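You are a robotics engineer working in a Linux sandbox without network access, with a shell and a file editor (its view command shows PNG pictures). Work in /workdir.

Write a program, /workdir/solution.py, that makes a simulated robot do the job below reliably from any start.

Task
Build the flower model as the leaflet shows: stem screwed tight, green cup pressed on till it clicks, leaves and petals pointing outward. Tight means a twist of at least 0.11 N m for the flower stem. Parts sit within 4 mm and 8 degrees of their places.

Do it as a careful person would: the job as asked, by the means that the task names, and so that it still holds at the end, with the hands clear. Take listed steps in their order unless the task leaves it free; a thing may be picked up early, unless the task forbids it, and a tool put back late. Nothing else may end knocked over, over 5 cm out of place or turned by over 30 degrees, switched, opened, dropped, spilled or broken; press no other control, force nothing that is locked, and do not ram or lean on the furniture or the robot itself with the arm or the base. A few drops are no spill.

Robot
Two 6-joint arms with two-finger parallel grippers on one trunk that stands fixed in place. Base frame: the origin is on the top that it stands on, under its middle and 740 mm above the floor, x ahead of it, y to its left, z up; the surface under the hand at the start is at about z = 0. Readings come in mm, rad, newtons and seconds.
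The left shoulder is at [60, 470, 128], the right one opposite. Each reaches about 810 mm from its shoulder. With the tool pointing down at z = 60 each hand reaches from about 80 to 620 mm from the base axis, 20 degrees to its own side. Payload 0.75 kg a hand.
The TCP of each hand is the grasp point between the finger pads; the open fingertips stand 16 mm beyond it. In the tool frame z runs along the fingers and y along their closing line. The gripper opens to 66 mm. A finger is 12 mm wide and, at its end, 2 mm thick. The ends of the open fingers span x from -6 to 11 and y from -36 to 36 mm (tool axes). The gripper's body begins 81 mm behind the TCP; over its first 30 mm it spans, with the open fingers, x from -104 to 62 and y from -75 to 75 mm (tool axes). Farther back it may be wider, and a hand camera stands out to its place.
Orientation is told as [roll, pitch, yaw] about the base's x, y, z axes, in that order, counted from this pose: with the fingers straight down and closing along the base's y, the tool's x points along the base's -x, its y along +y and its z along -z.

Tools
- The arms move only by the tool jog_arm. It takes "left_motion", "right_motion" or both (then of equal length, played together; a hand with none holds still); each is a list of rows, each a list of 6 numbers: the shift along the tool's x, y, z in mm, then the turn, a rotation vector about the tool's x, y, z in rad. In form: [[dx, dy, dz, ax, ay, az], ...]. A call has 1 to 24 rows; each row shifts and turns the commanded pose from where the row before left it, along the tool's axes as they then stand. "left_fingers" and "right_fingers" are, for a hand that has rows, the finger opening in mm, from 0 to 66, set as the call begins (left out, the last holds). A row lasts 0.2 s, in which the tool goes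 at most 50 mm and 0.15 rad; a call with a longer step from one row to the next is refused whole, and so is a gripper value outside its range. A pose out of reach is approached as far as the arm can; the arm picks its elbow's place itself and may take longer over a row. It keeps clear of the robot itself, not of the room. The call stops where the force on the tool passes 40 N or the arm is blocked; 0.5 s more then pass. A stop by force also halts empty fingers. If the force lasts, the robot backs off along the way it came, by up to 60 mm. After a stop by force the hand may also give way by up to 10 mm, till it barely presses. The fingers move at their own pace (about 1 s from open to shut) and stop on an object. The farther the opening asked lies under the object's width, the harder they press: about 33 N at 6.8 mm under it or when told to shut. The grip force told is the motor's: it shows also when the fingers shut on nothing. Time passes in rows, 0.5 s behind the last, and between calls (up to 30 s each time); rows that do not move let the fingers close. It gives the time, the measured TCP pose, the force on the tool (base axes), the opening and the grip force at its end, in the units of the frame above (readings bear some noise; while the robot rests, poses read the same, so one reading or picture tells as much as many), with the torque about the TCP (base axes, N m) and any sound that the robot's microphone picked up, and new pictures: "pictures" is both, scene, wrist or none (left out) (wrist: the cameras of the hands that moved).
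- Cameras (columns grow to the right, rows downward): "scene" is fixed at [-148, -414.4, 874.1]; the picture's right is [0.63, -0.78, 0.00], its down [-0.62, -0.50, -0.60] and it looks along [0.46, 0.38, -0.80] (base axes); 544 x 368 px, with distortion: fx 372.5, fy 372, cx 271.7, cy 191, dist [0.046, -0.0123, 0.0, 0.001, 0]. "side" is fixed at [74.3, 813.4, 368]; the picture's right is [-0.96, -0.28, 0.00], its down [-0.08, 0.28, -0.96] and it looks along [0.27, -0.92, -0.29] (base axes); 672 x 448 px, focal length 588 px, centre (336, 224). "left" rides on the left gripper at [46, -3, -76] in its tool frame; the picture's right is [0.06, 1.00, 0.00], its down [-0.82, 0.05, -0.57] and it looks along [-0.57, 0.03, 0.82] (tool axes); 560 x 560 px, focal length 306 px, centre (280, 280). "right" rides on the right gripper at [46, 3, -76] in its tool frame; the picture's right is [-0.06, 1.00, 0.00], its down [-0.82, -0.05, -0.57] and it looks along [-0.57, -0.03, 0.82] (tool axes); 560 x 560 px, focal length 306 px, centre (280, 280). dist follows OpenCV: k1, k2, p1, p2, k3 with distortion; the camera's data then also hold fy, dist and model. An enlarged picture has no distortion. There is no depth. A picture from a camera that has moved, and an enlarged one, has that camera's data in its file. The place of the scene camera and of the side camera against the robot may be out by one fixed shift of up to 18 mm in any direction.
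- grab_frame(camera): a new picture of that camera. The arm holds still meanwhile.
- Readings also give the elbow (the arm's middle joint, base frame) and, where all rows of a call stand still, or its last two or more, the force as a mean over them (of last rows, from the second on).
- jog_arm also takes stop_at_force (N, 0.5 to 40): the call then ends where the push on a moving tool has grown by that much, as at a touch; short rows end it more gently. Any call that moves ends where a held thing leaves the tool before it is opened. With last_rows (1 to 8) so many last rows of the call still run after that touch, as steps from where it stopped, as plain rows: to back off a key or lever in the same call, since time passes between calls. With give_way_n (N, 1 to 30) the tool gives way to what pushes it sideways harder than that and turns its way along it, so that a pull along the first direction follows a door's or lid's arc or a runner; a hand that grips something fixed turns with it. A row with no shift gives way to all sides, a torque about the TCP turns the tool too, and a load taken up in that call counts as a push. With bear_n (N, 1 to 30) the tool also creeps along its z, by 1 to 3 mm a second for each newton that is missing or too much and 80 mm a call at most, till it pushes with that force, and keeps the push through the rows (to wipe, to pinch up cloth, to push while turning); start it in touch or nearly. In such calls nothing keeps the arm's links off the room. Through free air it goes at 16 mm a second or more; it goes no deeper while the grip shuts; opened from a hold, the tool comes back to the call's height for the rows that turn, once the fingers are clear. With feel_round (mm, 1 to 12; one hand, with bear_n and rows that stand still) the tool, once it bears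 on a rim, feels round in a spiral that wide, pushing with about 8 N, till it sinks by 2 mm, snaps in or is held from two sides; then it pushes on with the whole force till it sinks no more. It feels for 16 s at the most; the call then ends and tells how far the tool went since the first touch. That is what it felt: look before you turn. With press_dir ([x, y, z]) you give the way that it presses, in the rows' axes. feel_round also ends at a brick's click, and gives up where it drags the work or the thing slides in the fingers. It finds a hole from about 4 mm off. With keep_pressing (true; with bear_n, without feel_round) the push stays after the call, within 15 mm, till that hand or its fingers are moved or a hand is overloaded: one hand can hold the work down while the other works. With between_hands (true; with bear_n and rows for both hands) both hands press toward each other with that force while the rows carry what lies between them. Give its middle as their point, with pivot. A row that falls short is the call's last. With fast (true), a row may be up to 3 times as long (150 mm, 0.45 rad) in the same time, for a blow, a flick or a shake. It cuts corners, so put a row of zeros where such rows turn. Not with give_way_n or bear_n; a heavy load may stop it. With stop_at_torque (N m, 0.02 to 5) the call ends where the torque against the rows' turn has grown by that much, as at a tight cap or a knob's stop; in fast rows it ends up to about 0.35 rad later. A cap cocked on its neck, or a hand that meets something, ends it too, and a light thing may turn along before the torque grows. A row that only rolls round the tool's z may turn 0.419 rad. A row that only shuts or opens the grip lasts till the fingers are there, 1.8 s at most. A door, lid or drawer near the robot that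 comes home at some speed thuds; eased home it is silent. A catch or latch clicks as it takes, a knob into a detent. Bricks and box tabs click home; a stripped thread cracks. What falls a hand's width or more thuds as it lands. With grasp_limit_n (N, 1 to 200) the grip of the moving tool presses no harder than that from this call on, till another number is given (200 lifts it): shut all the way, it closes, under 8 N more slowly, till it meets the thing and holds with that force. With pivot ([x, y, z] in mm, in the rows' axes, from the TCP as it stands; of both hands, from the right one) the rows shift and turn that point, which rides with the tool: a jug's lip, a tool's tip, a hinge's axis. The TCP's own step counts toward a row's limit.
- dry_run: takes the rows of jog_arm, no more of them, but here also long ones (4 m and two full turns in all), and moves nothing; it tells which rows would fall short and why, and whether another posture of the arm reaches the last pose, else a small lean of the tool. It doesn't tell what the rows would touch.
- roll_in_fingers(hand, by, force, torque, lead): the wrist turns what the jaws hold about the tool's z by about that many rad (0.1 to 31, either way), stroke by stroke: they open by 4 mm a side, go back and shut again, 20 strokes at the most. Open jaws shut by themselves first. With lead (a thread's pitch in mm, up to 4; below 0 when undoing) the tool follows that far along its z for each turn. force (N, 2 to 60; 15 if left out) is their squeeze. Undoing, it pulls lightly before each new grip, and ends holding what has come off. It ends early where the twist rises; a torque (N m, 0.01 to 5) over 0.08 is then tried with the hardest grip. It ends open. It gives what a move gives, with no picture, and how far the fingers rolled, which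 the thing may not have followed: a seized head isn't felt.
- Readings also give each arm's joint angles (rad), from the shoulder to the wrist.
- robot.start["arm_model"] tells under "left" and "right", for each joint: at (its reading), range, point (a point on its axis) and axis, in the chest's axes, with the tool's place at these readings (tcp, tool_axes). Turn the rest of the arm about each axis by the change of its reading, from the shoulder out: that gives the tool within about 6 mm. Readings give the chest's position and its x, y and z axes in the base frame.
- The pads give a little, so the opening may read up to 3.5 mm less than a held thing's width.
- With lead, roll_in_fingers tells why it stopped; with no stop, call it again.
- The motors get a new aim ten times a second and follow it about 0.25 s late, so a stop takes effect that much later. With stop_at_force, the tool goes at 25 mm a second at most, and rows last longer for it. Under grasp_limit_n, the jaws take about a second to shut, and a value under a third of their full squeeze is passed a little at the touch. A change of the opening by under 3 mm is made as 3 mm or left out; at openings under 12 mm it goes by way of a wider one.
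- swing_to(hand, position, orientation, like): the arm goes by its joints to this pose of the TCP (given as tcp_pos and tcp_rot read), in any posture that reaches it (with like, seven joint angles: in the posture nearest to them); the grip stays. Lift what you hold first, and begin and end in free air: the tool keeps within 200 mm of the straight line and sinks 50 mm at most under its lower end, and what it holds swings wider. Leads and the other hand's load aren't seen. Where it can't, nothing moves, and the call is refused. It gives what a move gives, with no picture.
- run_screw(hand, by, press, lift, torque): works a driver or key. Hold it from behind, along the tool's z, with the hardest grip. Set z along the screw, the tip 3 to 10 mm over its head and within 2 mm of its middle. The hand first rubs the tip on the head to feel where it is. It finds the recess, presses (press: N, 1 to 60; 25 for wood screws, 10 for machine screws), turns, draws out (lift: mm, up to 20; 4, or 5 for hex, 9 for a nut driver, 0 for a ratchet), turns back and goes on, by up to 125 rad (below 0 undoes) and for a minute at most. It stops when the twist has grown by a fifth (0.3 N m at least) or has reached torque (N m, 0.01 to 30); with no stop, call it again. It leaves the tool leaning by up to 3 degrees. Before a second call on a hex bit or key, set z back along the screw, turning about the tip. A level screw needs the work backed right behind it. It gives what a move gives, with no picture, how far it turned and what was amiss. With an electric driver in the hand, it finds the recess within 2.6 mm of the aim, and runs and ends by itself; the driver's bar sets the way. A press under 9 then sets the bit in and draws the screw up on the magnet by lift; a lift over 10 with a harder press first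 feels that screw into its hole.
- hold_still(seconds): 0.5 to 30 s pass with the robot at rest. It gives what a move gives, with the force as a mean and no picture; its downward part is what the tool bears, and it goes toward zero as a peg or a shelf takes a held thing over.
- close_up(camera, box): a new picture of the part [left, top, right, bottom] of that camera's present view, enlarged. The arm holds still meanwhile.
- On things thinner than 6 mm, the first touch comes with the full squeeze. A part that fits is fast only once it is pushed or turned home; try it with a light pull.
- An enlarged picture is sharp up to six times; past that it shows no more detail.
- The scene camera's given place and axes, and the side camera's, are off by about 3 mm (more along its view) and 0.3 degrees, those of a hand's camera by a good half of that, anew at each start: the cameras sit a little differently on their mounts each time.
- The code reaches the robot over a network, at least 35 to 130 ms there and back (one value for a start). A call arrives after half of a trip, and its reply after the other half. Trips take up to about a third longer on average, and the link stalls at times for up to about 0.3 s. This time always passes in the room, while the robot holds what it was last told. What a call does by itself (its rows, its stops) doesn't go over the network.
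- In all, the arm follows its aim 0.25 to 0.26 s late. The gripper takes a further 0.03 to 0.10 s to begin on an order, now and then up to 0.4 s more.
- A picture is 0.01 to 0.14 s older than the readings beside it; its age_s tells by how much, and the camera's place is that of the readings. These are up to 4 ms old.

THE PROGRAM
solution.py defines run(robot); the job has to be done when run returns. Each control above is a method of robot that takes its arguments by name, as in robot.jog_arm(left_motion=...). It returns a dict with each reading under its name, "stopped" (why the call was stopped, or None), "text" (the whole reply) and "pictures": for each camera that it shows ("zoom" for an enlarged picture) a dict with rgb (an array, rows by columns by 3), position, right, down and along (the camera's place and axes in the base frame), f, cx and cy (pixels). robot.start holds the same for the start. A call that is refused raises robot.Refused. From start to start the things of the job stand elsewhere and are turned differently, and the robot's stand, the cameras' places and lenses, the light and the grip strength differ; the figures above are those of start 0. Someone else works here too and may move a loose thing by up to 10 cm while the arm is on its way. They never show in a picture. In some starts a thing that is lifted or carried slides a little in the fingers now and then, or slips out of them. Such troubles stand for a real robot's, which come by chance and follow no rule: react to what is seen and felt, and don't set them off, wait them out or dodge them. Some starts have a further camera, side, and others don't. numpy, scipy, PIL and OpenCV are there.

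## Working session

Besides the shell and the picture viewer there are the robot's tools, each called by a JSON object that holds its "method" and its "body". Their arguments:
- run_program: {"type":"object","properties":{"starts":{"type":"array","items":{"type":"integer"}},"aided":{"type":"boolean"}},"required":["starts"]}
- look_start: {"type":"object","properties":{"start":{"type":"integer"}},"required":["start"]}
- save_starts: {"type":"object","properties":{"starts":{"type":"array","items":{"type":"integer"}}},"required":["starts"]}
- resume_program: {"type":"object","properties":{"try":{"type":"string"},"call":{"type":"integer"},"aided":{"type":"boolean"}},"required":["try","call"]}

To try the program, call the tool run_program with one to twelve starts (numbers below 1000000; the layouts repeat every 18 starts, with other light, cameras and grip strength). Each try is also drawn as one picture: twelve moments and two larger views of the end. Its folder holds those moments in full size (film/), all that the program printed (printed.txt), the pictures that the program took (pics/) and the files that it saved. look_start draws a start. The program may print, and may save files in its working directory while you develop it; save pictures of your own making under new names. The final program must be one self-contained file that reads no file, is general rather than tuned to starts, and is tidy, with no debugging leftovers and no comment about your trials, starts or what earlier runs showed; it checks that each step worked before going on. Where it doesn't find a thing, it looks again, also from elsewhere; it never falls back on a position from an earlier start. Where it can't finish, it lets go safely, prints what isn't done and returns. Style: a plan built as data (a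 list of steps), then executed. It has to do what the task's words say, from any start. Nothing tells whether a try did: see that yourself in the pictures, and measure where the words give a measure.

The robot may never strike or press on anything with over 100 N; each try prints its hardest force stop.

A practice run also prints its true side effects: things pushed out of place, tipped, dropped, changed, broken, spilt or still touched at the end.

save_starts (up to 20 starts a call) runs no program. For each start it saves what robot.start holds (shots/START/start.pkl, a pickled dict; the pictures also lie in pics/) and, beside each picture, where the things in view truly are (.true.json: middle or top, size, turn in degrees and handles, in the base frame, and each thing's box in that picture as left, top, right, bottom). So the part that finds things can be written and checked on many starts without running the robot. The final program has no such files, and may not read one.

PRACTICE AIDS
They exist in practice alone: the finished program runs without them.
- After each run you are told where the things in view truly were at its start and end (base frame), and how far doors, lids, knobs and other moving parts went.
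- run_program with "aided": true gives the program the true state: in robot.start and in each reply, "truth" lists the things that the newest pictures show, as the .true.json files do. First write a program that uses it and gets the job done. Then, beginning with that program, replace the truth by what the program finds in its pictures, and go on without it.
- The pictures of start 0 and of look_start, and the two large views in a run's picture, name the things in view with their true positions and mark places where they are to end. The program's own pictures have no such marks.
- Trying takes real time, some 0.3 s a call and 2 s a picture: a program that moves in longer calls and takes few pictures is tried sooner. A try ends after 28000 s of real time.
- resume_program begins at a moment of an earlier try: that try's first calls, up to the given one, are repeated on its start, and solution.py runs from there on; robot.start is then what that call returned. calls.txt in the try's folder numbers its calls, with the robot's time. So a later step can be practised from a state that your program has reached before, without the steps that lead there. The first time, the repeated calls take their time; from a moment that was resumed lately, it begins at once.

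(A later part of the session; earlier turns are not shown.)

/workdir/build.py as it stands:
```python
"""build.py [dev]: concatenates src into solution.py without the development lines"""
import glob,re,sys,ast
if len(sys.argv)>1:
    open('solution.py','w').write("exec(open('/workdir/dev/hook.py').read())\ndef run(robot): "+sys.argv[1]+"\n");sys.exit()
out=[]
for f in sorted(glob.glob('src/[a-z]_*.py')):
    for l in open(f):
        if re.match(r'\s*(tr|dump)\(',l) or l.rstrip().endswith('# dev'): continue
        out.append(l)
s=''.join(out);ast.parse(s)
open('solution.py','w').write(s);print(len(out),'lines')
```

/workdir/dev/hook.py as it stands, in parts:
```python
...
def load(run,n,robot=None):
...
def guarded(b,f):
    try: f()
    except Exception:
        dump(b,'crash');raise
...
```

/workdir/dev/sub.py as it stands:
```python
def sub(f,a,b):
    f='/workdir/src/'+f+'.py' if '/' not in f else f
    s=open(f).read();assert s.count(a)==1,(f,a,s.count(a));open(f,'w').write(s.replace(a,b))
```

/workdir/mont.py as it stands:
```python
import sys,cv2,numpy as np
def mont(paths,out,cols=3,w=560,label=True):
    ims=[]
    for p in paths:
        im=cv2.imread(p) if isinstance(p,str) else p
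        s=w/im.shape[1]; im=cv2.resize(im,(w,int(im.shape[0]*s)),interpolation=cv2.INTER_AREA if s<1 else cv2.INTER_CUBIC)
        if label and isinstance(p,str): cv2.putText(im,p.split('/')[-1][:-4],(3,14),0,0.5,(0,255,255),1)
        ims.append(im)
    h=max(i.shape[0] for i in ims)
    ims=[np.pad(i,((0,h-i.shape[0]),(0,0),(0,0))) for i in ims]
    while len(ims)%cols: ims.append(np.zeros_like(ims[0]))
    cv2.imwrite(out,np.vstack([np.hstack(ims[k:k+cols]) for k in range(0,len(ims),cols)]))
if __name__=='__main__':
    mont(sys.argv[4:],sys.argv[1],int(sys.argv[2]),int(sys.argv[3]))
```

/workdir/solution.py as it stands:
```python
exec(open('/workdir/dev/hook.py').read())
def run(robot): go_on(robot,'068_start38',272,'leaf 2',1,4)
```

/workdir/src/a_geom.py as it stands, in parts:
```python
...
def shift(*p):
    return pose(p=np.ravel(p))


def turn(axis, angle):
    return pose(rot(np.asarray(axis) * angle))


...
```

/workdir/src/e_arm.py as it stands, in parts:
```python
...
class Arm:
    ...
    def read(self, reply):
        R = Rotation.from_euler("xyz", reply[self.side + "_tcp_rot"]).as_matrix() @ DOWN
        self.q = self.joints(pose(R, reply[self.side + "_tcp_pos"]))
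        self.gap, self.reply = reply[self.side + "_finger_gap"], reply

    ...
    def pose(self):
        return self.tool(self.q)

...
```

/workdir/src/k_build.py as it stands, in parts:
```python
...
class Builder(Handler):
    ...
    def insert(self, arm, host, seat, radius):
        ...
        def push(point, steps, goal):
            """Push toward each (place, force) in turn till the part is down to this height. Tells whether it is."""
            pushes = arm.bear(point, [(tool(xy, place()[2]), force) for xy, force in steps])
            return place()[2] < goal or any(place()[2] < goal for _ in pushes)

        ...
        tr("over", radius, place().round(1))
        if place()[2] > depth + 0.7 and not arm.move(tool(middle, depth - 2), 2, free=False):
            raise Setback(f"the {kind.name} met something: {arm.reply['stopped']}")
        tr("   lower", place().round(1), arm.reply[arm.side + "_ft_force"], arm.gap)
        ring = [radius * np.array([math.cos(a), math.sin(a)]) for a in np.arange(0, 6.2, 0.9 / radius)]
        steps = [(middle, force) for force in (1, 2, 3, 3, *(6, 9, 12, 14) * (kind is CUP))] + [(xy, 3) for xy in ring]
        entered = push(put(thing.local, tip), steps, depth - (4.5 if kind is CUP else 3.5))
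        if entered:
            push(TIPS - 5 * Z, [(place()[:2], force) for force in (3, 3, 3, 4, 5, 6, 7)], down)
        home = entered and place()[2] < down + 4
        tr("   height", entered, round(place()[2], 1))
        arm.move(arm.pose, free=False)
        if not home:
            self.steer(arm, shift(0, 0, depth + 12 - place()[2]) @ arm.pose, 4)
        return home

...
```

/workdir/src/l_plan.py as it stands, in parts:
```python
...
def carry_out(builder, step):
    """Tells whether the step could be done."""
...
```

```bash
cd /workdir && cat > /tmp/e.py <<'EOF'
exec(open('dev/sub.py').read())
sub('k_build','''            push(TIPS - 5 * Z, [(place()[:2], force) for force in (3, 3, 3, 4, 5, 6, 7)], down)
''','''            push(TIPS - 5 * Z, [(place()[:2], force) for force in (3, 3, 3, 4, 5, 6, 7)], down)
            push(TIPS - 5 * Z, [(place()[:2], 3)], -math.inf)  # it may sit higher in the fingers than was seen
''')
EOF
python3 /tmp/e.py
cat >> dev/hook.py <<'EOF'
def fake_move(robot,run,n,first,last,dx,dy,yaw):
    """as go_on, but the base is believed to be elsewhere"""
    global ATTEMPTS
    ATTEMPTS=6;b=load(run,n,robot);base=b.table.one(BASE)
    base.pose=shift(dx,dy,0)@base.pose@turn(Z,yaw*DEG)
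    names=[s.name for s in PLAN];k=[i for i,x in enumerate(names) if first in x][0]
    def f():
        for s in PLAN[k:k+last]:
            if not carry_out(b,s): break
    guarded(b,f)
EOF
grep STATE runs/068_start39/trace.txt | head -14; sed -n '/^class Bearings/,$p' src/e_arm.py; python3 build.py "fake_move(robot,'068_start39',77,'stand',4,-40,70,15)"
```

```text
72 STATE find the base and the parts
101 STATE stand the stem on the base
270 STATE screw the stem tight
296 STATE put in leaf 1
332 STATE put in leaf 2
368 STATE set the cup on the stem
387 STATE press the cup till it clicks
420 STATE put in petal 1
474 STATE put in petal 2
532 STATE put in petal 3
563 STATE put in petal 4
594 STATE put in petal 5
599 STATE setback
637 STATE put in the pistil
class Bearings:
    """A Kalman filter over both arms' reading errors and the poses of the base and the cup."""

    def __init__(self, arms):
        self.arms, self.marks = arms, []
        self.spread = np.diag(np.r_[np.tile([1.2] * 6 + [0.5] * 3, 2) * DEG, np.ones(12)] ** 2)

    def block(self, kind):
        return slice(18, 24) if kind is BASE else slice(24, 30)

    def loosen(self, thing, shifts, turns):
        """The thing may have moved by about this much (mm, degrees). The cup rocks about its foot."""
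        k, foot = self.block(thing.kind), -Z * (CUP_FOOT - 6) * (thing.kind is CUP)
        self.spread[k, k] += np.linalg.inv(belief(np.eye(4), shifts, np.array(turns) * DEG, about=foot))

    def mark(self, thing, shifts, turns):
        k = self.block(thing.kind)
        self.marks.append(thing)
        self.spread[k], self.spread[:, k] = 0, 0
        self.loosen(thing, shifts, turns)

    def unmark(self, thing):
        self.marks = [mark for mark in self.marks if mark is not thing]

    def sight(self, arm, thing, found):
        seen = inv(arm.eye) @ found.pose
        H, first = np.zeros((6, 30)), 9 * self.arms.index(arm)
        H[:, self.block(thing.kind)] = np.eye(6)
        for k, nudge in enumerate(np.eye(9) * 1e-4):
            H[:, first + k] = -gap_between(found.pose, arm.tool(arm.q, arm.errors + nudge) @ arm.mount @ seen) / 1e-4
        noise = (np.linalg.inv(found.information)
                 + np.linalg.inv(belief(found.pose, 0.35, 0.12 * DEG, about=(inv(seen))[:3, 3])))
        miss = gap_between(thing.pose, found.pose)
        weight = np.linalg.inv(H @ self.spread @ H.T + noise)
        gain = self.spread @ H.T @ weight
        change = gain @ miss
        self.spread = self.spread - gain @ H @ self.spread
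        self.spread = (self.spread + self.spread.T) / 2
        for k, each in enumerate(self.arms):
            each.errors = each.errors + change[9 * k:9 * k + 9]
        for mark in self.marks:
            mark.pose = mark.pose @ step_of(change[self.block(mark.kind)])
        return miss @ weight @ miss
```

```bash
cd /workdir && python3 build.py "fake_move(robot,'068_start39',72,'stand',1,-40,70,15)"
```

```text
(no output)
```

{"method": "resume_program", "body": {"try": "068_start39", "call": 72}}

```text
start 39: the program ran to its end; ended at 165 s after 39 calls; force stops 0; side effects: none; picture: runs/070_start39/film.png
truly, at the start (base frame, mm): flower model base middle [306.0, -46.0, 26.0], turned -90.0 degrees; model petal middle [194.0, 283.0, 8.0], turned -30.0 degrees; model petal middle [339.0, 347.0, 11.0], turned -37.0 degrees; model petal middle [485.0, 361.0, 8.0], turned -89.0 degrees; model petal middle [189.0, 155.0, 8.0], turned 30.0 degrees; model petal middle [386.0, 148.0, 35.0], turned -90.0 degrees; model leaf middle [457.0, -356.0, 41.0], turned -90.0 degrees; model leaf middle [392.0, -357.0, 41.0], turned -90.0 degrees; model stamen middle [250.0, -211.0, 44.0], turned -90.0 degrees; model stamen middle [250.0, -253.0, 44.0], turned -90.0 degrees; model stamen middle [250.0, -295.0, 44.0], turned -90.0 degrees; model stamen middle [250.0, -337.0, 44.0], turned -90.0 degrees; model stamen middle [250.0, -379.0, 44.0], turned -90.0 degrees; model pistil middle [251.0, -158.0, 47.0], turned 36.0 degrees; flower stem middle [302.0, -246.0, 67.0], turned -90.0 degrees; sepal cup middle [396.0, -211.0, 34.0], turned -90.0 degrees
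truly, at the end (base frame, mm): flower model base middle [306.0, -46.0, 26.0], turned -90.0 degrees; model petal middle [194.0, 283.0, 8.0], turned -30.0 degrees; model petal middle [339.0, 347.0, 11.0], turned -37.0 degrees; model petal middle [485.0, 361.0, 8.0], turned -89.0 degrees; model petal middle [189.0, 155.0, 8.0], turned 30.0 degrees; model petal middle [386.0, 148.0, 35.0], turned -90.0 degrees; model leaf middle [457.0, -356.0, 41.0], turned -90.0 degrees; model leaf middle [392.0, -357.0, 41.0], turned -90.0 degrees; model stamen middle [250.0, -211.0, 44.0], turned -90.0 degrees; model stamen middle [250.0, -253.0, 44.0], turned -90.0 degrees; model stamen middle [250.0, -295.0, 44.0], turned -90.0 degrees; model stamen middle [250.0, -337.0, 44.0], turned -90.0 degrees; model stamen middle [250.0, -379.0, 44.0], turned -90.0 degrees; model pistil middle [251.0, -158.0, 47.0], turned 36.0 degrees; flower stem middle [306.0, -47.0, 96.0], turned -72.0 degrees; sepal cup middle [396.0, -211.0, 34.0], turned -90.0 degrees
stand the stem on the base: the base is not where it was
```

```bash
cd /workdir && python3 build.py "fake_move(robot,'068_start39',420,'petal 2',1,-50,-60,20)"
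```

```text
(no output)
```

{"method": "resume_program", "body": {"try": "068_start39", "call": 420}}

```text
start 39: the program ran to its end; ended at 854 s after 161 calls; force stops 1, the hardest at 40 N; side effects: flower petal3 is still touched; picture: runs/071_start39/film.png
truly, at the start (base frame, mm): flower model base middle [306.0, -46.0, 26.0], turned -90.0 degrees; model petal middle [194.0, 283.0, 8.0], turned -30.0 degrees; model petal middle [339.0, 347.0, 11.0], turned -37.0 degrees; model petal middle [485.0, 361.0, 8.0], turned -89.0 degrees; model petal middle [189.0, 155.0, 8.0], turned 30.0 degrees; model petal middle [386.0, 148.0, 35.0], turned -90.0 degrees; model leaf middle [457.0, -356.0, 41.0], turned -90.0 degrees; model leaf middle [392.0, -357.0, 41.0], turned -90.0 degrees; model stamen middle [250.0, -211.0, 44.0], turned -90.0 degrees; model stamen middle [250.0, -253.0, 44.0], turned -90.0 degrees; model stamen middle [250.0, -295.0, 44.0], turned -90.0 degrees; model stamen middle [250.0, -337.0, 44.0], turned -90.0 degrees; model stamen middle [250.0, -379.0, 44.0], turned -90.0 degrees; model pistil middle [251.0, -158.0, 47.0], turned 36.0 degrees; flower stem middle [302.0, -246.0, 67.0], turned -90.0 degrees; sepal cup middle [396.0, -211.0, 34.0], turned -90.0 degrees
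truly, at the end (base frame, mm): flower model base middle [307.0, -45.0, 26.0], turned -91.0 degrees; model petal middle [333.0, -134.0, 183.0], turned -73.0 degrees; model petal middle [339.0, 348.0, 10.0], turned -34.0 degrees; model petal middle [245.0, -122.0, 431.0], turned 40.0 degrees; model petal middle [189.0, 156.0, 8.0], turned 30.0 degrees; model petal middle [386.0, 148.0, 35.0], turned -90.0 degrees; model leaf middle [276.0, -125.0, 50.0], turned -111.0 degrees; model leaf middle [279.0, 36.0, 50.0], turned 109.0 degrees; model stamen middle [250.0, -211.0, 44.0], turned -90.0 degrees; model stamen middle [250.0, -253.0, 44.0], turned -90.0 degrees; model stamen middle [250.0, -295.0, 44.0], turned -90.0 degrees; model stamen middle [250.0, -337.0, 44.0], turned -90.0 degrees; model stamen middle [250.0, -379.0, 44.0], turned -90.0 degrees; model pistil middle [182.0, -163.0, 18.0], turned 118.0 degrees; flower stem middle [307.0, -45.0, 91.0], turned -112.0 degrees; sepal cup middle [305.0, -38.0, 163.0], turned -163.0 degrees
put in petal 2: the cup is not where it was
put in petal 2: the cup is not where it was
put in petal 2: the cup is not where it was
put in petal 2: the cup is not where it was
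put in petal 2: the cup is not where it was
put in petal 2: the cup is not where it was
```

```bash
cd /workdir && for r in 070_start39 071_start39; do cat runs/$r/printed.txt; cut -c1-130 runs/$r/trace.txt | grep -v bear | head -30; done
```

```text
stand the stem on the base: the base is not where it was
75  fit spot stem 0.86 249 [ 307.1 -245.1    7.4] tilt 0.6 d [ 0.3 -2.8 -0.7] [-0.  -0.2  1.6]
78  fit spot stem 0.88 254 [ 306.3 -245.6    7. ] tilt 0.5 d [-0.8 -0.6 -0.4] [-0.1  0.   2.5]
82 TAKE stem right cost 0.2 lean 15 off [20.6 -0.6 78.7] gap 16.8
84  fit in_fingers stem 0.75 223 [ 306.1 -245.8   10.5] tilt 1.1 d [ 0.3 -0.7  0.3] [-0.5 -0.3 -0. ]
84  fit in_fingers stem 0.88 222 [ 306.  -245.9   11. ] tilt 1.1 d [ 0.1 -0.9  0.9] [-0.6 -0.2  0.4]
84 EXAMINED 0 0.88 222 [ 0.1 -0.9  0.9 -0.6 -0.2  0.4] True
84 view 0.59 [0. 0. 0.]
86  fit spot base 0.06 253 [264.1  28.7  32.3] tilt 0.2 d [ 3.3 -3.3  0.2] [-0.  -0.  -1.6]
86  fit spot base 0.06 246 [264.   34.1  32.9] tilt 0.2 d [ 0.1 -1.1  0.8] [ 0.1 -0.   0.6]
86  fit spot base 0.07 258 [264.2  27.2  32.3] tilt 0.2 d [ 3.9 -1.3  0.2] [-0.2 -0.1  0.7]
86 view 1.0 [ 0.  0. 30.]
88  fit spot base 0.00 238 [268.2  26.5  32.1] tilt 0.1 d [0. 0. 0.] [-0.  0.  0.]
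88  fit spot base 0.02 243 [276.4  21.9  31.1] tilt 0.3 d [ 0.6  4.6 -1. ] [-0.1 -0.2  0.3]
88  fit spot base 0.05 269 [263.5  37.3  33.2] tilt 0.3 d [-0.4 -4.4  1.2] [-0.1 -0.2 -1.1]
93  fit spot base 0.93 320 [309.  -43.2  31.6] tilt 0.3 d [-0.2  0.5 -0.5] [ 0.   0.4 -0.4]
93 SETBACK the base is not where it was
93 STATE setback
93 view 0.6 [0. 0. 0.]
97  fit spot base 0.89 255 [309.3 -44.6  32. ] tilt 0.5 d [-0.4  1.3  0.1] [0.  0.4 0.3]
99  fit in_fingers stem 0.71 226 [307.4 -45.7  55.2] tilt 1.3 d [-1.3 -0.9  0.4] [-0.8  1.1 -0. ]
99  fit in_fingers stem 0.86 231 [305.7 -48.5  55.2] tilt 3.7 d [-3.7 -3.1  0.3] [-2.4  2.9 -0.2]
99  fit in_fingers stem 0.87 230 [305.7 -48.5  55.2] tilt 3.7 d [-7.8 -7.1  2. ] [-2.4  2.9 -0. ]
99 EXAMINED 0 0.87 230 [-3.8 -3.1  0.4 -2.4  2.9 -0. ] True
103 over 1.2 [ 0.1  0.4 14.7]
104    lower [ 0.5 -0.8  9.4] [0.7, -1.1, 2.9] 16.8
107    height True 4.7
111  fit spot stem 0.99 250 [308.6 -44.9  35.8] tilt 0.7 d [-0.3 -0.2  3.5] [ 0.1 -0.5  2.7]
111 SEATED stem [-0.3 -0.2  3.5  0.1 -0.5  2.7]
111 STATE stand the stem on the base
put in petal 2: the cup is not where it was
put in petal 2: the cup is not where it was
put in petal 2: the cup is not where it was
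put in petal 2: the cup is not where it was
put in petal 2: the cup is not where it was
put in petal 2: the cup is not where it was
423  fit spot petal 0.96 264 [295.  364.6  13.4] tilt 43.8 d [ 1.2  0.3 -0.1] [ 0.3 -0.3 -0.3]
426  fit spot petal 0.99 224 [474.2 410.5  14.5] tilt 25.8 d [-1.7  0.2 -0.7] [0.4 0.7 1. ]
429  fit spot petal 0.97 229 [474.3 411.3  13.5] tilt 24.9 d [-0.3  0.2 -1.3] [-0.1 -0.9  0.1]
434 TAKE petal left cost 1.0 lean 25 off [ 0.3  0.2 -1.   0.  -0.1 -0.3] gap 12.3
436  fit in_fingers held 0.87 80 [477.5 411.   20.2] tilt 25.5 d [ 0.   0.1 -0.5] [ 0.1  0.3 -0.3]
436 EXAMINED 0 0.87 80 [ 0.   0.1 -0.5  0.1  0.3 -0.3] True
439  fit in_fingers held 0.88 83 [140.8 115.9  37.6] tilt 25.9 d [-0.1  0.  -0.4] [-0.1 -0.3 -0. ]
439 EXAMINED 0 0.88 83 [-0.1  0.  -0.4 -0.1 -0.3 -0. ] True
445  fit spot petal 0.93 240 [140.3 117.6  11.4] tilt 30.4 d [-0.7 -0.  -3.8] [0.3 4.6 0.6]
450  fit spot petal 0.98 212 [141.8 113.6  12.2] tilt 31.1 d [2.5 2.7 2.3] [0.2 0.7 0.1]
453  fit spot petal 0.98 223 [141.1 112.9  12. ] tilt 31.1 d [ 0.9 -0.4  0.4] [-0.4  0.   0. ]
458 TAKE petal right cost 0.9 lean 31 off [ 1.   0.3  0.9  0.  -0.1 -0.2] gap 12.6
460  fit in_fingers held 0.96 198 [139.9 112.5  16.8] tilt 31.5 d [-0.  0.  0.] [ 0.2  0.3 -0.3]
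460 EXAMINED 0 0.96 198 [-0.   0.   0.   0.2  0.3 -0.3] True
460 view 0.95 [0. 0. 0.]
463  fit spot cup 0.04 111 [ 259.4 -101.1  173.9] tilt 1.0 d [0.7 2.9 0.7] [-0.1 -0.4  0.4]
463  fit spot cup 0.07 110 [251.7 -97.4 170.7] tilt 0.9 d [ 0.4 -1.9 -2.5] [-0.6 -0.   2.8]
463  fit spot cup 0.11 104 [ 248.4 -107.3  173.8] tilt 1.0 d [ 3.4 -3.6  0.6] [1.1 0.5 1.6]
463 view 1.61 [ 0.  0. 30.]
465  fit spot cup 0.05 87 [ 259.1 -102.2  174.3] tilt 0.6 d [1.4 2.  1.1] [ 0.2  0.  -2.4]
465  fit spot cup 0.06 90 [ 263.8 -101.2  173.3] tilt 0.8 d [-1.1  0.5  0.2] [-0.7  0.4 -3.5]
465  fit spot cup 0.07 93 [248.4 -95.5 172.7] tilt 0.5 d [-3.1 -3.3 -0.5] [ 0.4  0.2 -2. ]
465  fit spot cup 0.10 98 [ 246.6 -103.9  173.8] tilt 3.9 d [-0.4 -2.9  0.7] [ 2.3 -2.6  1.3]
470 SETBACK the cup is not where it was
470 STATE setback
470 view 0.95 [0. 0. 0.]
473  fit spot cup 0.04 117 [ 255.8 -101.1  173.5] tilt 0.6 d [-1.5  0.1  0.4] [-0.1 -0.   2.4]
473  fit spot cup 0.06 114 [ 266.1 -105.2  175.4] tilt 1.5 d [ 3.5 -0.2  2.2] [ 1.3 -0.2  3.6]
473  fit spot cup 0.10 113 [252.  -96.2 170.4] tilt 1.0 d [-0.3 -0.9 -2.8] [-0.9  0.8  2.2]
473  fit spot cup 0.11 106 [ 249.7 -107.5  174.2] tilt 2.6 d [ 4.4 -2.8  0.9] [ 2.2 -0.8  5.3]
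```

```bash
cd /workdir && grep -H "not where" runs/0[3-6]*/printed.txt | cut -c6-100 | sort | uniq -c; sed -n '/^46[5-9] /p;/^470 /p' runs/071_start39/calls.log | cut -c1-150; ls runs/071_start39/pics | sed -n 1,40p | tr '\n' ' '
```

```text
      1 032_start0/printed.txt:    raise Setback(f"the {host.kind.name} is not where it was")
      1 032_start0/printed.txt:<run_path>.Setback: the base is not where it was
      1 033_start0/printed.txt:    raise Setback(f"the {host.kind.name} is not where it was")
      1 033_start0/printed.txt:<run_path>.Setback: the cup is not where it was
      2 045_start0/printed.txt:put in petal 3: the cup is not where it was
      1 062_start20/printed.txt:put in leaf 2: the leaf is not where it was
      1 062_start20/printed.txt:put in petal 5: the petal is not where it was
      1 062_start23/printed.txt:put in leaf 2: the leaf is not where it was
      1 062_start23/printed.txt:put in petal 3: the petal is not where it was
      1 062_start27/printed.txt:put in petal 1: the petal is not where it was
      1 064_start33/printed.txt:put in petal 5: the petal is not where it was
      1 068_start39/printed.txt:put in the pistil: the pistil is not where it was
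      1 068_start45/printed.txt:put in petal 1: the petal is not where it was
465 t=None close_up {'camera': 'right', 'box': [153, 110, 426, 383]} 
466 t=632.4 jog_arm {'right_motion': 10} pos [207.3, -186.6, 412.9] F [-0.2, 1.1, -5.2] M [0.13, -0.14, -0.06] gap 12.6 32.9 | stops so far: 1, the ha
467 t=None grab_frame {'camera': 'right'} 
468 t=638.0 jog_arm {'right_motion': 24} pos [209.7, -162.4, 417.8] F [-0.7, -5.0, -5.6] M [-0.14, 0.16, 0.04] gap 12.6 33.1 | stops so far: 1, the ha
469 t=640.3 jog_arm {'right_motion': 8} pos [209.9, -151.4, 419.1] F [-1.7, -4.9, -7.0] M [-0.13, -0.02, -0.02] gap 12.6 33.0 | stops so far: 1, the h
470 t=None grab_frame {'camera': 'right'} 
468_zoom.json 468_zoom.png 470_left.json 470_left.png 471_zoom.json 471_zoom.png 474_left.json 474_left.png 475_zoom.json 475_zoom.png 478_zoom.json 478_zoom.png 485_zoom.json 485_zoom.png 488_zoom.json 488_zoom.png 494_zoom.json 494_zoom.png 499_right.json 499_right.png 500_zoom.json 500_zoom.png 503_zoom.json 503_zoom.png 510_zoom.json 510_zoom.png 513_zoom.json 513_zoom.png 515_zoom.json 515_zoom.png 517_right.json 517_right.png 521_right.json 521_right.png 524_zoom.json 524_zoom.png 526_zoom.json 526_zoom.png 528_right.json 528_right.png 
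```

```bash
cd /workdir && rm -f v/*; python3 mont.py v/a.png 3 450 runs/071_start39/pics/517_right.png runs/071_start39/pics/521_right.png runs/071_start39/pics/528_right.png; ls runs/071_start39/pics | grep png | tr '\n' ' ' | cut -c1-600; sed -n '/^def fit/,/^def /p' src/d_vision.py | head -70
```

```text
468_zoom.png 470_left.png 471_zoom.png 474_left.png 475_zoom.png 478_zoom.png 485_zoom.png 488_zoom.png 494_zoom.png 499_right.png 500_zoom.png 503_zoom.png 510_zoom.png 513_zoom.png 515_zoom.png 517_right.png 521_right.png 524_zoom.png 526_zoom.png 528_right.png 531_right.png 535_zoom.png 541_zoom.png 543_right.png 544_zoom.png 547_zoom.png 552_zoom.png 555_zoom.png 557_zoom.png 559_right.png 563_right.png 567_left.png 569_left.png 571_left.png 573_left.png 576_right.png 578_right.png 581_right.png 583_right.png 585_zoom.png 587_zoom.png 589_right.png 592_right.png 595_zoom.png 602_zoom.png 6
def fit(pictures, shape, T, reach=6.0, prior=None, others=(), count=160, finest=0.0, expected=None):
    """Refine pose T, which may be out by reach mm. prior says how firmly the expected pose is believed."""
    expected = T if expected is None else expected
    prior = belief(T, 40, 0.6, about=shape.middle) if prior is None else prior
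    screens = [joined([p.triangles(*o) for o in around]) if around else None
               for p in pictures for around in [p.screens + list(others)]]
    result, last_rounds = Fit(T, 0.0, 0, prior), 2
    while last_rounds:
        found, least = [], True
        for picture, screen in zip(pictures, screens):
            line = outline(picture, shape, T, screen, count)
            if line is None:
                continue
            scale = picture.f / np.median(put(inv(picture.eye) @ T, line.points)[:, 2])
            floor = max(3.0, 0.7 * scale, finest * scale)
            least &= reach * scale <= floor
            span = min(max(reach * scale, floor), 70)
            offset, match = find_edges(picture, line, span)
            found.append((picture, line, line.uv + offset[:, None] * line.normals, match, span, floor))
        if not found:
            return Fit(T, 0.0, 0, prior)
        for tight in (0.6, 0.4, 0.3):
            H, g, good, seen = prior.copy(), prior @ gap_between(T, expected), 0.0, 0
            for picture, line, target, match, span, floor in found:
                uv, J = edge_rows(picture, T, line.points, line.normals)
                miss = np.sum((target - uv) * line.normals, axis=1)
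                weight = ramp(match, 0.05, 0.45) / (1 + (miss / (tight * span)) ** 2) ** 2
                weight *= min(1.0, 40 / len(miss)) / (0.2 * span) ** 2
                H, g = H + J.T @ (J * weight[:, None]), g + J.T @ (weight * miss)
                good += np.sum(ramp(match, 0.05, 0.2) * ramp(np.abs(miss), 0.8 * floor, 0.4 * floor))
                seen += len(miss)
            T = T @ step_of(np.linalg.solve(H, g))
        result = Fit(T, good / seen, seen, H)
        reach *= 0.62
        last_rounds -= least
    return result
```

View /workdir/v/a.png

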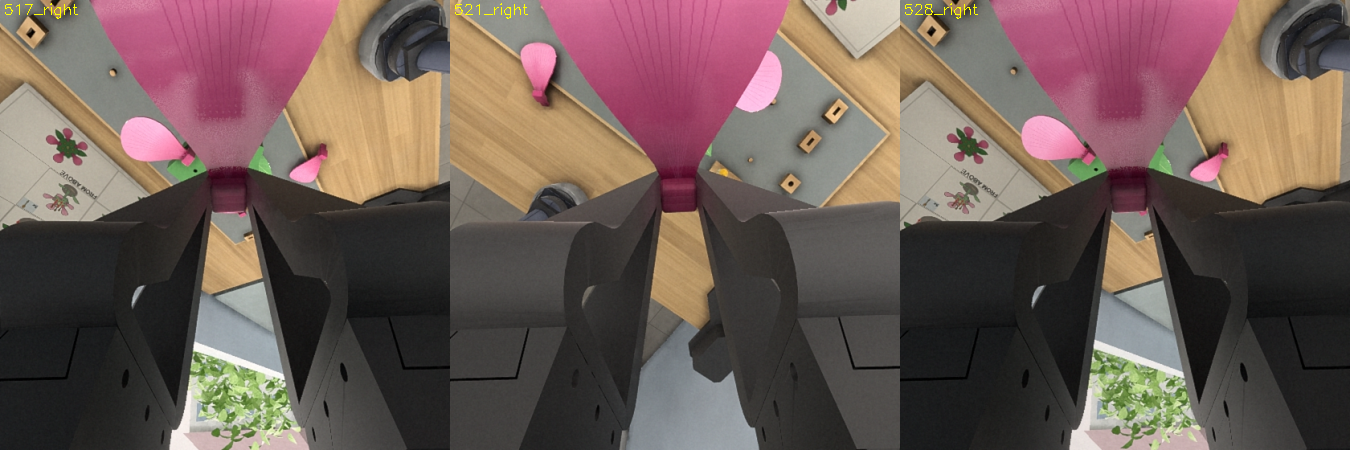

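```bash
cd /workdir && grep -n -i "pistil" runs/068_start39/trace.txt | cut -c1-140 | head -12; ls runs/068_start39/pics | grep -E "(left|right).png" | tr '\n' ' '; ls runs/068_start39/film; grep -E "heard|stopped" runs/068_start39/calls.log | cut -c1-60,150-330 | head
```

```text
22:42  fit spot pistil 1.00 106 [ 255.6 -153.2   22.7] tilt 0.7 d [ 0.5 -0.2  3.5] [ 0.2 -0.1 -0.9]
352:598  fit spot pistil 0.06 186 [ 252.3 -152.9   22. ] tilt 0.9 d [-3.3  0.3 -0.7] [ 0.2 -0.1 -1.9]
353:598  fit spot pistil 0.07 190 [ 251.5 -147.4   23.5] tilt 0.9 d [ 1.8 -4.7  0.8] [ 0.4  0.2 -1.8]
354:599  fit spot pistil 0.89 279 [ 209.1 -163.9   24.5] tilt 106.5 d [ 0.5  0.2 -0. ] [ 0.1 -0.6 -0. ]
355:599 SETBACK the pistil is not where it was
357:603  fit spot pistil 0.88 212 [ 209.5 -164.    23.6] tilt 106.3 d [ 1.   0.1 -0.1] [ 0.1 -0.2 -0.3]
358:606  fit spot pistil 0.89 207 [ 209.9 -164.3   23.2] tilt 106.2 d [ 0.4  0.3 -0.2] [ 0.1 -0.1 -2.7]
359:610 TAKE pistil right cost 3.4 lean 56 off [-2.2 -0.1 20. ] gap 24.3
360:612  fit in_fingers pistil 0.84 189 [ 209.4 -163.7   27.4] tilt 106.2 d [ 0.   0.1 -0.3] [ 0.3 -0.1 -0. ]
364:618  fit in_fingers pistil 0.97 190 [305.4 -42.7 212.4] tilt 1.3 d [-0.1 -0.  -0.1] [-0.   0.2 -0. ]
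375:633  fit spot pistil 0.86 206 [301.8 -43.9 186.8] tilt 2.4 d [-4.4 -0.4 -0.5] [ 0.9  2.3 -1.3]
376:633 SEATED pistil [-4.4 -0.4 -0.5  0.9  2.3 -1.3]
000_left.png 000_right.png 005_left.png 009_left.png 029_right.png 032_right.png 051_right.png 057_right.png 067_right.png 071_right.png 075_right.png 077_left.png 080_left.png 084_left.png 087_left.png 089_left.png 092_right.png 311_right.png 339_right.png 378_right.png 434_left.png 467_left.png 493_right.png 525_left.png 550_right.png 585_left.png 616_left.png 649_right.png 654_right.png 692_right.png 724_right.png 758_right.png 791_right.png 820_right.png 00_0s.png
01_35s.png
02_70s.png
03_121s.png
04_169s.png
05_239s.png
06_370s.png
07_511s.png
08_670s.png
09_783s.png
10_917s.png
11_1045s.png
384 t=521.8 jog_arm {'right_motion': 1} pos [310.5, -46.6, 2r: 1, the hardest at 40 N | stopped in row 1 (right hand): the force on the tool passed its limit at 40 N (the readings are from after the stop); the commanded pose is now the measu
```

View /workdir/runs/068_start39/film.png

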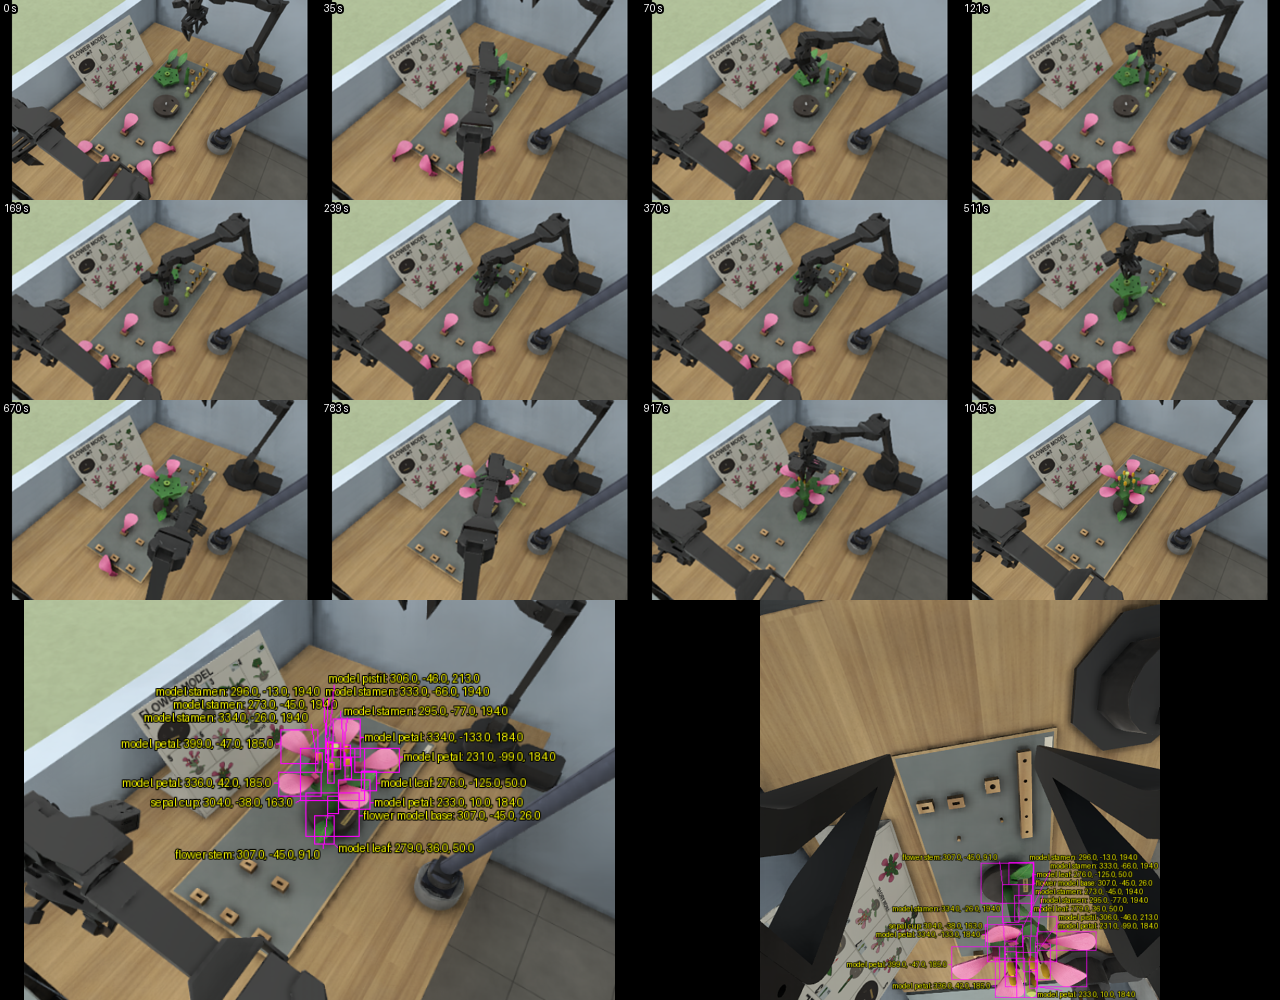

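```bash
cd /workdir && awk '$1>=296 && $1<=352' runs/068_start39/trace.txt | grep -v "fit " | cut -c1-120; awk '$1>=305 && $1<=345' runs/068_start39/calls.log | grep jog | sed 's/jog_arm//;s/M \[.*//' | cut -c1-140 | head -36; rm -f v/*; python3 mont.py v/a.png 4 400 runs/068_start39/o03[0-4]*.jpg runs/068_start39/pics/339_right.png runs/068_start39/pics/378_right.png
```

```text
296 SEATED leaf [-0.  -0.1 -0.4 -0.1  3.8  0.1]
296 STATE put in leaf 1
307 TAKE leaf right cost 2.1 lean 17 off [-0.1 -0.4 -0.   0.2 -0.  -0.1] gap 12.3
309 EXAMINED 0 1.0 177 [-0.1  0.  -0.3 -0.1  0.2  0.1] True
309 view 1.79 [0. 0. 0.]
314 EXAMINED 0 0.97 179 [-0.   0.  -0.1  0.1 -0.1 -0.1] True
318 over 1.2 [ 0.4  0.5 16.7]
319    lower [-0.1  0.  12.4] [0.0, 0.2, 4.1] 12.3
320    bear 1 [0. 0. 0.] [ 0.1  0.3 -0.8] [1.9, 1.4, 3.9] None
321    bear 2 [-0.  -0.1  0. ] [-0.3  0.4 -3.2] [0.8, 2.2, 4.0] None
322    bear 3 [0. 0. 0.] [-0.1  0.  -1.2] [1.4, 2.1, 2.7] None
323    bear 3 [ 0. -0.  0.] [-0.  -0.1 -2.5] [2.2, 4.0, 3.6] None
324    bear 3 [0.1 0.1 0. ] [-0.2 -0.  -4.3] [0.7, 2.2, 3.0] None
325    bear 4 [0.1 0.1 0. ] [-0.1 -0.  -5.2] [1.8, 4.3, 2.8] None
326    bear 5 [0.2 0.1 0. ] [-0.2 -0.  -5.6] [1.5, 4.3, 3.1] None
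327    bear 6 [0.3 0.1 0. ] [-0.2 -0.1 -7.4] [2.6, 6.7, 4.0] None
328    bear 7 [0.4 0.1 0. ] [ 0.2  0.  -9.3] [1.5, 5.2, 8.7] None
328    height True -0.1
332 SEATED leaf [-0.4 -0.4 -0.3  0.   4.4 -0.3]
332 STATE put in leaf 2
332 view 3.67 [0. 0. 0.]
342 TAKE cup right cost 0.1 lean 1 off [ 3.6 -0.6 17.4] gap 27.3
344 EXAMINED 0 0.98 233 [ 0.1 -0.2  0.4 -0.6 -1.1 -0.5] True
347 EXAMINED 0 0.98 233 [-0.   0.   0.  -0.  -0.1 -0. ] True
351 over 1.2 [-0.5 -0.1 14.3]
352    lower [-0.   0.7 10.2] [7.8, 12.6, 3.2] 27.3
305 t=437.1  {'right_motion': 4} pos [459.7, -311.9, 48.5] F [0.9, 1.8, 3.8] 
306 t=438.1  {'right_motion': 1} pos [460.1, -312.9, 49.1] F [8.4, 1.9, -1.8] 
307 t=439.2  {'right_motion': 1, 'grasp_limit_n': 200, 'right_fingers': 0.0} pos [460.2, -312.7, 49.5] F [7.6, 1.8, 0.5] 
308 t=440.7  {'right_motion': 4} pos [460.0, -313.1, 67.9] F [-0.1, -0.4, -5.1] 
310 t=447.1  {'right_motion': 24} pos [293.9, -98.9, 153.7] F [2.0, 2.9, 2.5] 
311 t=448.9  {'right_motion': 6} pos [296.3, -88.0, 80.9] F [-2.7, -5.1, 1.4] 
313 t=449.9  {'right_motion': 1} pos [294.4, -90.0, 78.6] F [-0.1, -0.2, 1.3] 
315 t=450.9  {'right_motion': 1} pos [294.7, -89.2, 79.6] F [5.1, 8.5, -1.2] 
316 t=451.9  {'right_motion': 2} pos [295.6, -89.6, 76.2] F [-0.4, 0.6, 2.2] 
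317 t=452.7  {'right_motion': 1} pos [296.2, -90.5, 72.5] F [-3.7, -3.8, 0.4] 
318 t=453.5  {'right_motion': 1} pos [295.9, -90.0, 70.3] F [0.8, 1.9, 3.0] 
319 t=454.7  {'right_motion': 3} pos [295.7, -89.6, 65.9] F [0.0, 0.2, 4.1] 
320 t=455.5  {'right_motion': 1} pos [295.8, -89.4, 65.1] F [1.9, 1.4, 3.9] 
321 t=456.3  {'right_motion': 1} pos [295.4, -89.2, 62.7] F [0.8, 2.2, 4.0] 
322 t=457.1  {'right_motion': 1} pos [295.3, -89.2, 61.5] F [1.4, 2.1, 2.7] 
323 t=458.1  {'right_motion': 2} pos [295.4, -89.4, 60.2] F [2.2, 4.0, 3.6] 
324 t=458.9  {'right_motion': 1} pos [295.2, -89.3, 58.4] F [0.7, 2.2, 3.0] 
325 t=459.8  {'right_motion': 1} pos [295.3, -89.3, 57.5] F [1.8, 4.3, 2.8] 
326 t=460.6  {'right_motion': 1} pos [295.3, -89.3, 57.1] F [1.5, 4.3, 3.1] 
327 t=461.4  {'right_motion': 1} pos [295.3, -89.4, 55.3] F [2.6, 6.7, 4.0] 
328 t=462.1  {'right_motion': 1} pos [295.7, -89.3, 53.4] F [1.5, 5.2, 8.7] 
329 t=463.0  {'right_motion': 1} pos [295.6, -89.3, 53.4] F [1.9, 4.5, 5.2] 
330 t=464.0  {'right_motion': 1, 'right_fingers': 32.0} pos [295.4, -90.3, 52.7] F [2.4, 2.7, 1.3] 
331 t=465.6  {'right_motion': 5} pos [295.4, -91.3, 87.8] F [0.2, 0.4, -5.2] 
333 t=470.7  {'right_motion': 18} pos [310.9, -53.4, 214.9] F [-7.7, -10.5, -5.7] 
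335 t=473.3  {'right_motion': 9, 'right_fingers': 46.0} pos [408.9, -209.7, 106.5] F [8.7, 6.7, 0.6] 
338 t=474.4  {'right_motion': 1, 'right_fingers': 46.0} pos [406.4, -211.3, 107.2] F [8.0, 5.7, 1.0] 
339 t=475.6  {'right_motion': 3} pos [406.3, -213.4, 80.4] F [1.9, 1.4, 4.2] 
341 t=477.2  {'right_motion': 4} pos [405.6, -212.3, 62.2] F [1.5, 0.9, 2.4] 
342 t=478.4  {'right_motion': 1, 'grasp_limit_n': 200, 'right_fingers': 0.0} pos [405.3, -211.8, 61.9] F [-1.8, -1.8, 5.0] 
343 t=479.2  {'right_motion': 1} pos [405.9, -211.0, 66.9] F [-0.7, -0.9, -4.6] 
345 t=485.0  {'right_motion': 24} pos [333.0, -81.7, 229.7] F [-7.0, -8.7, -6.2] 
```

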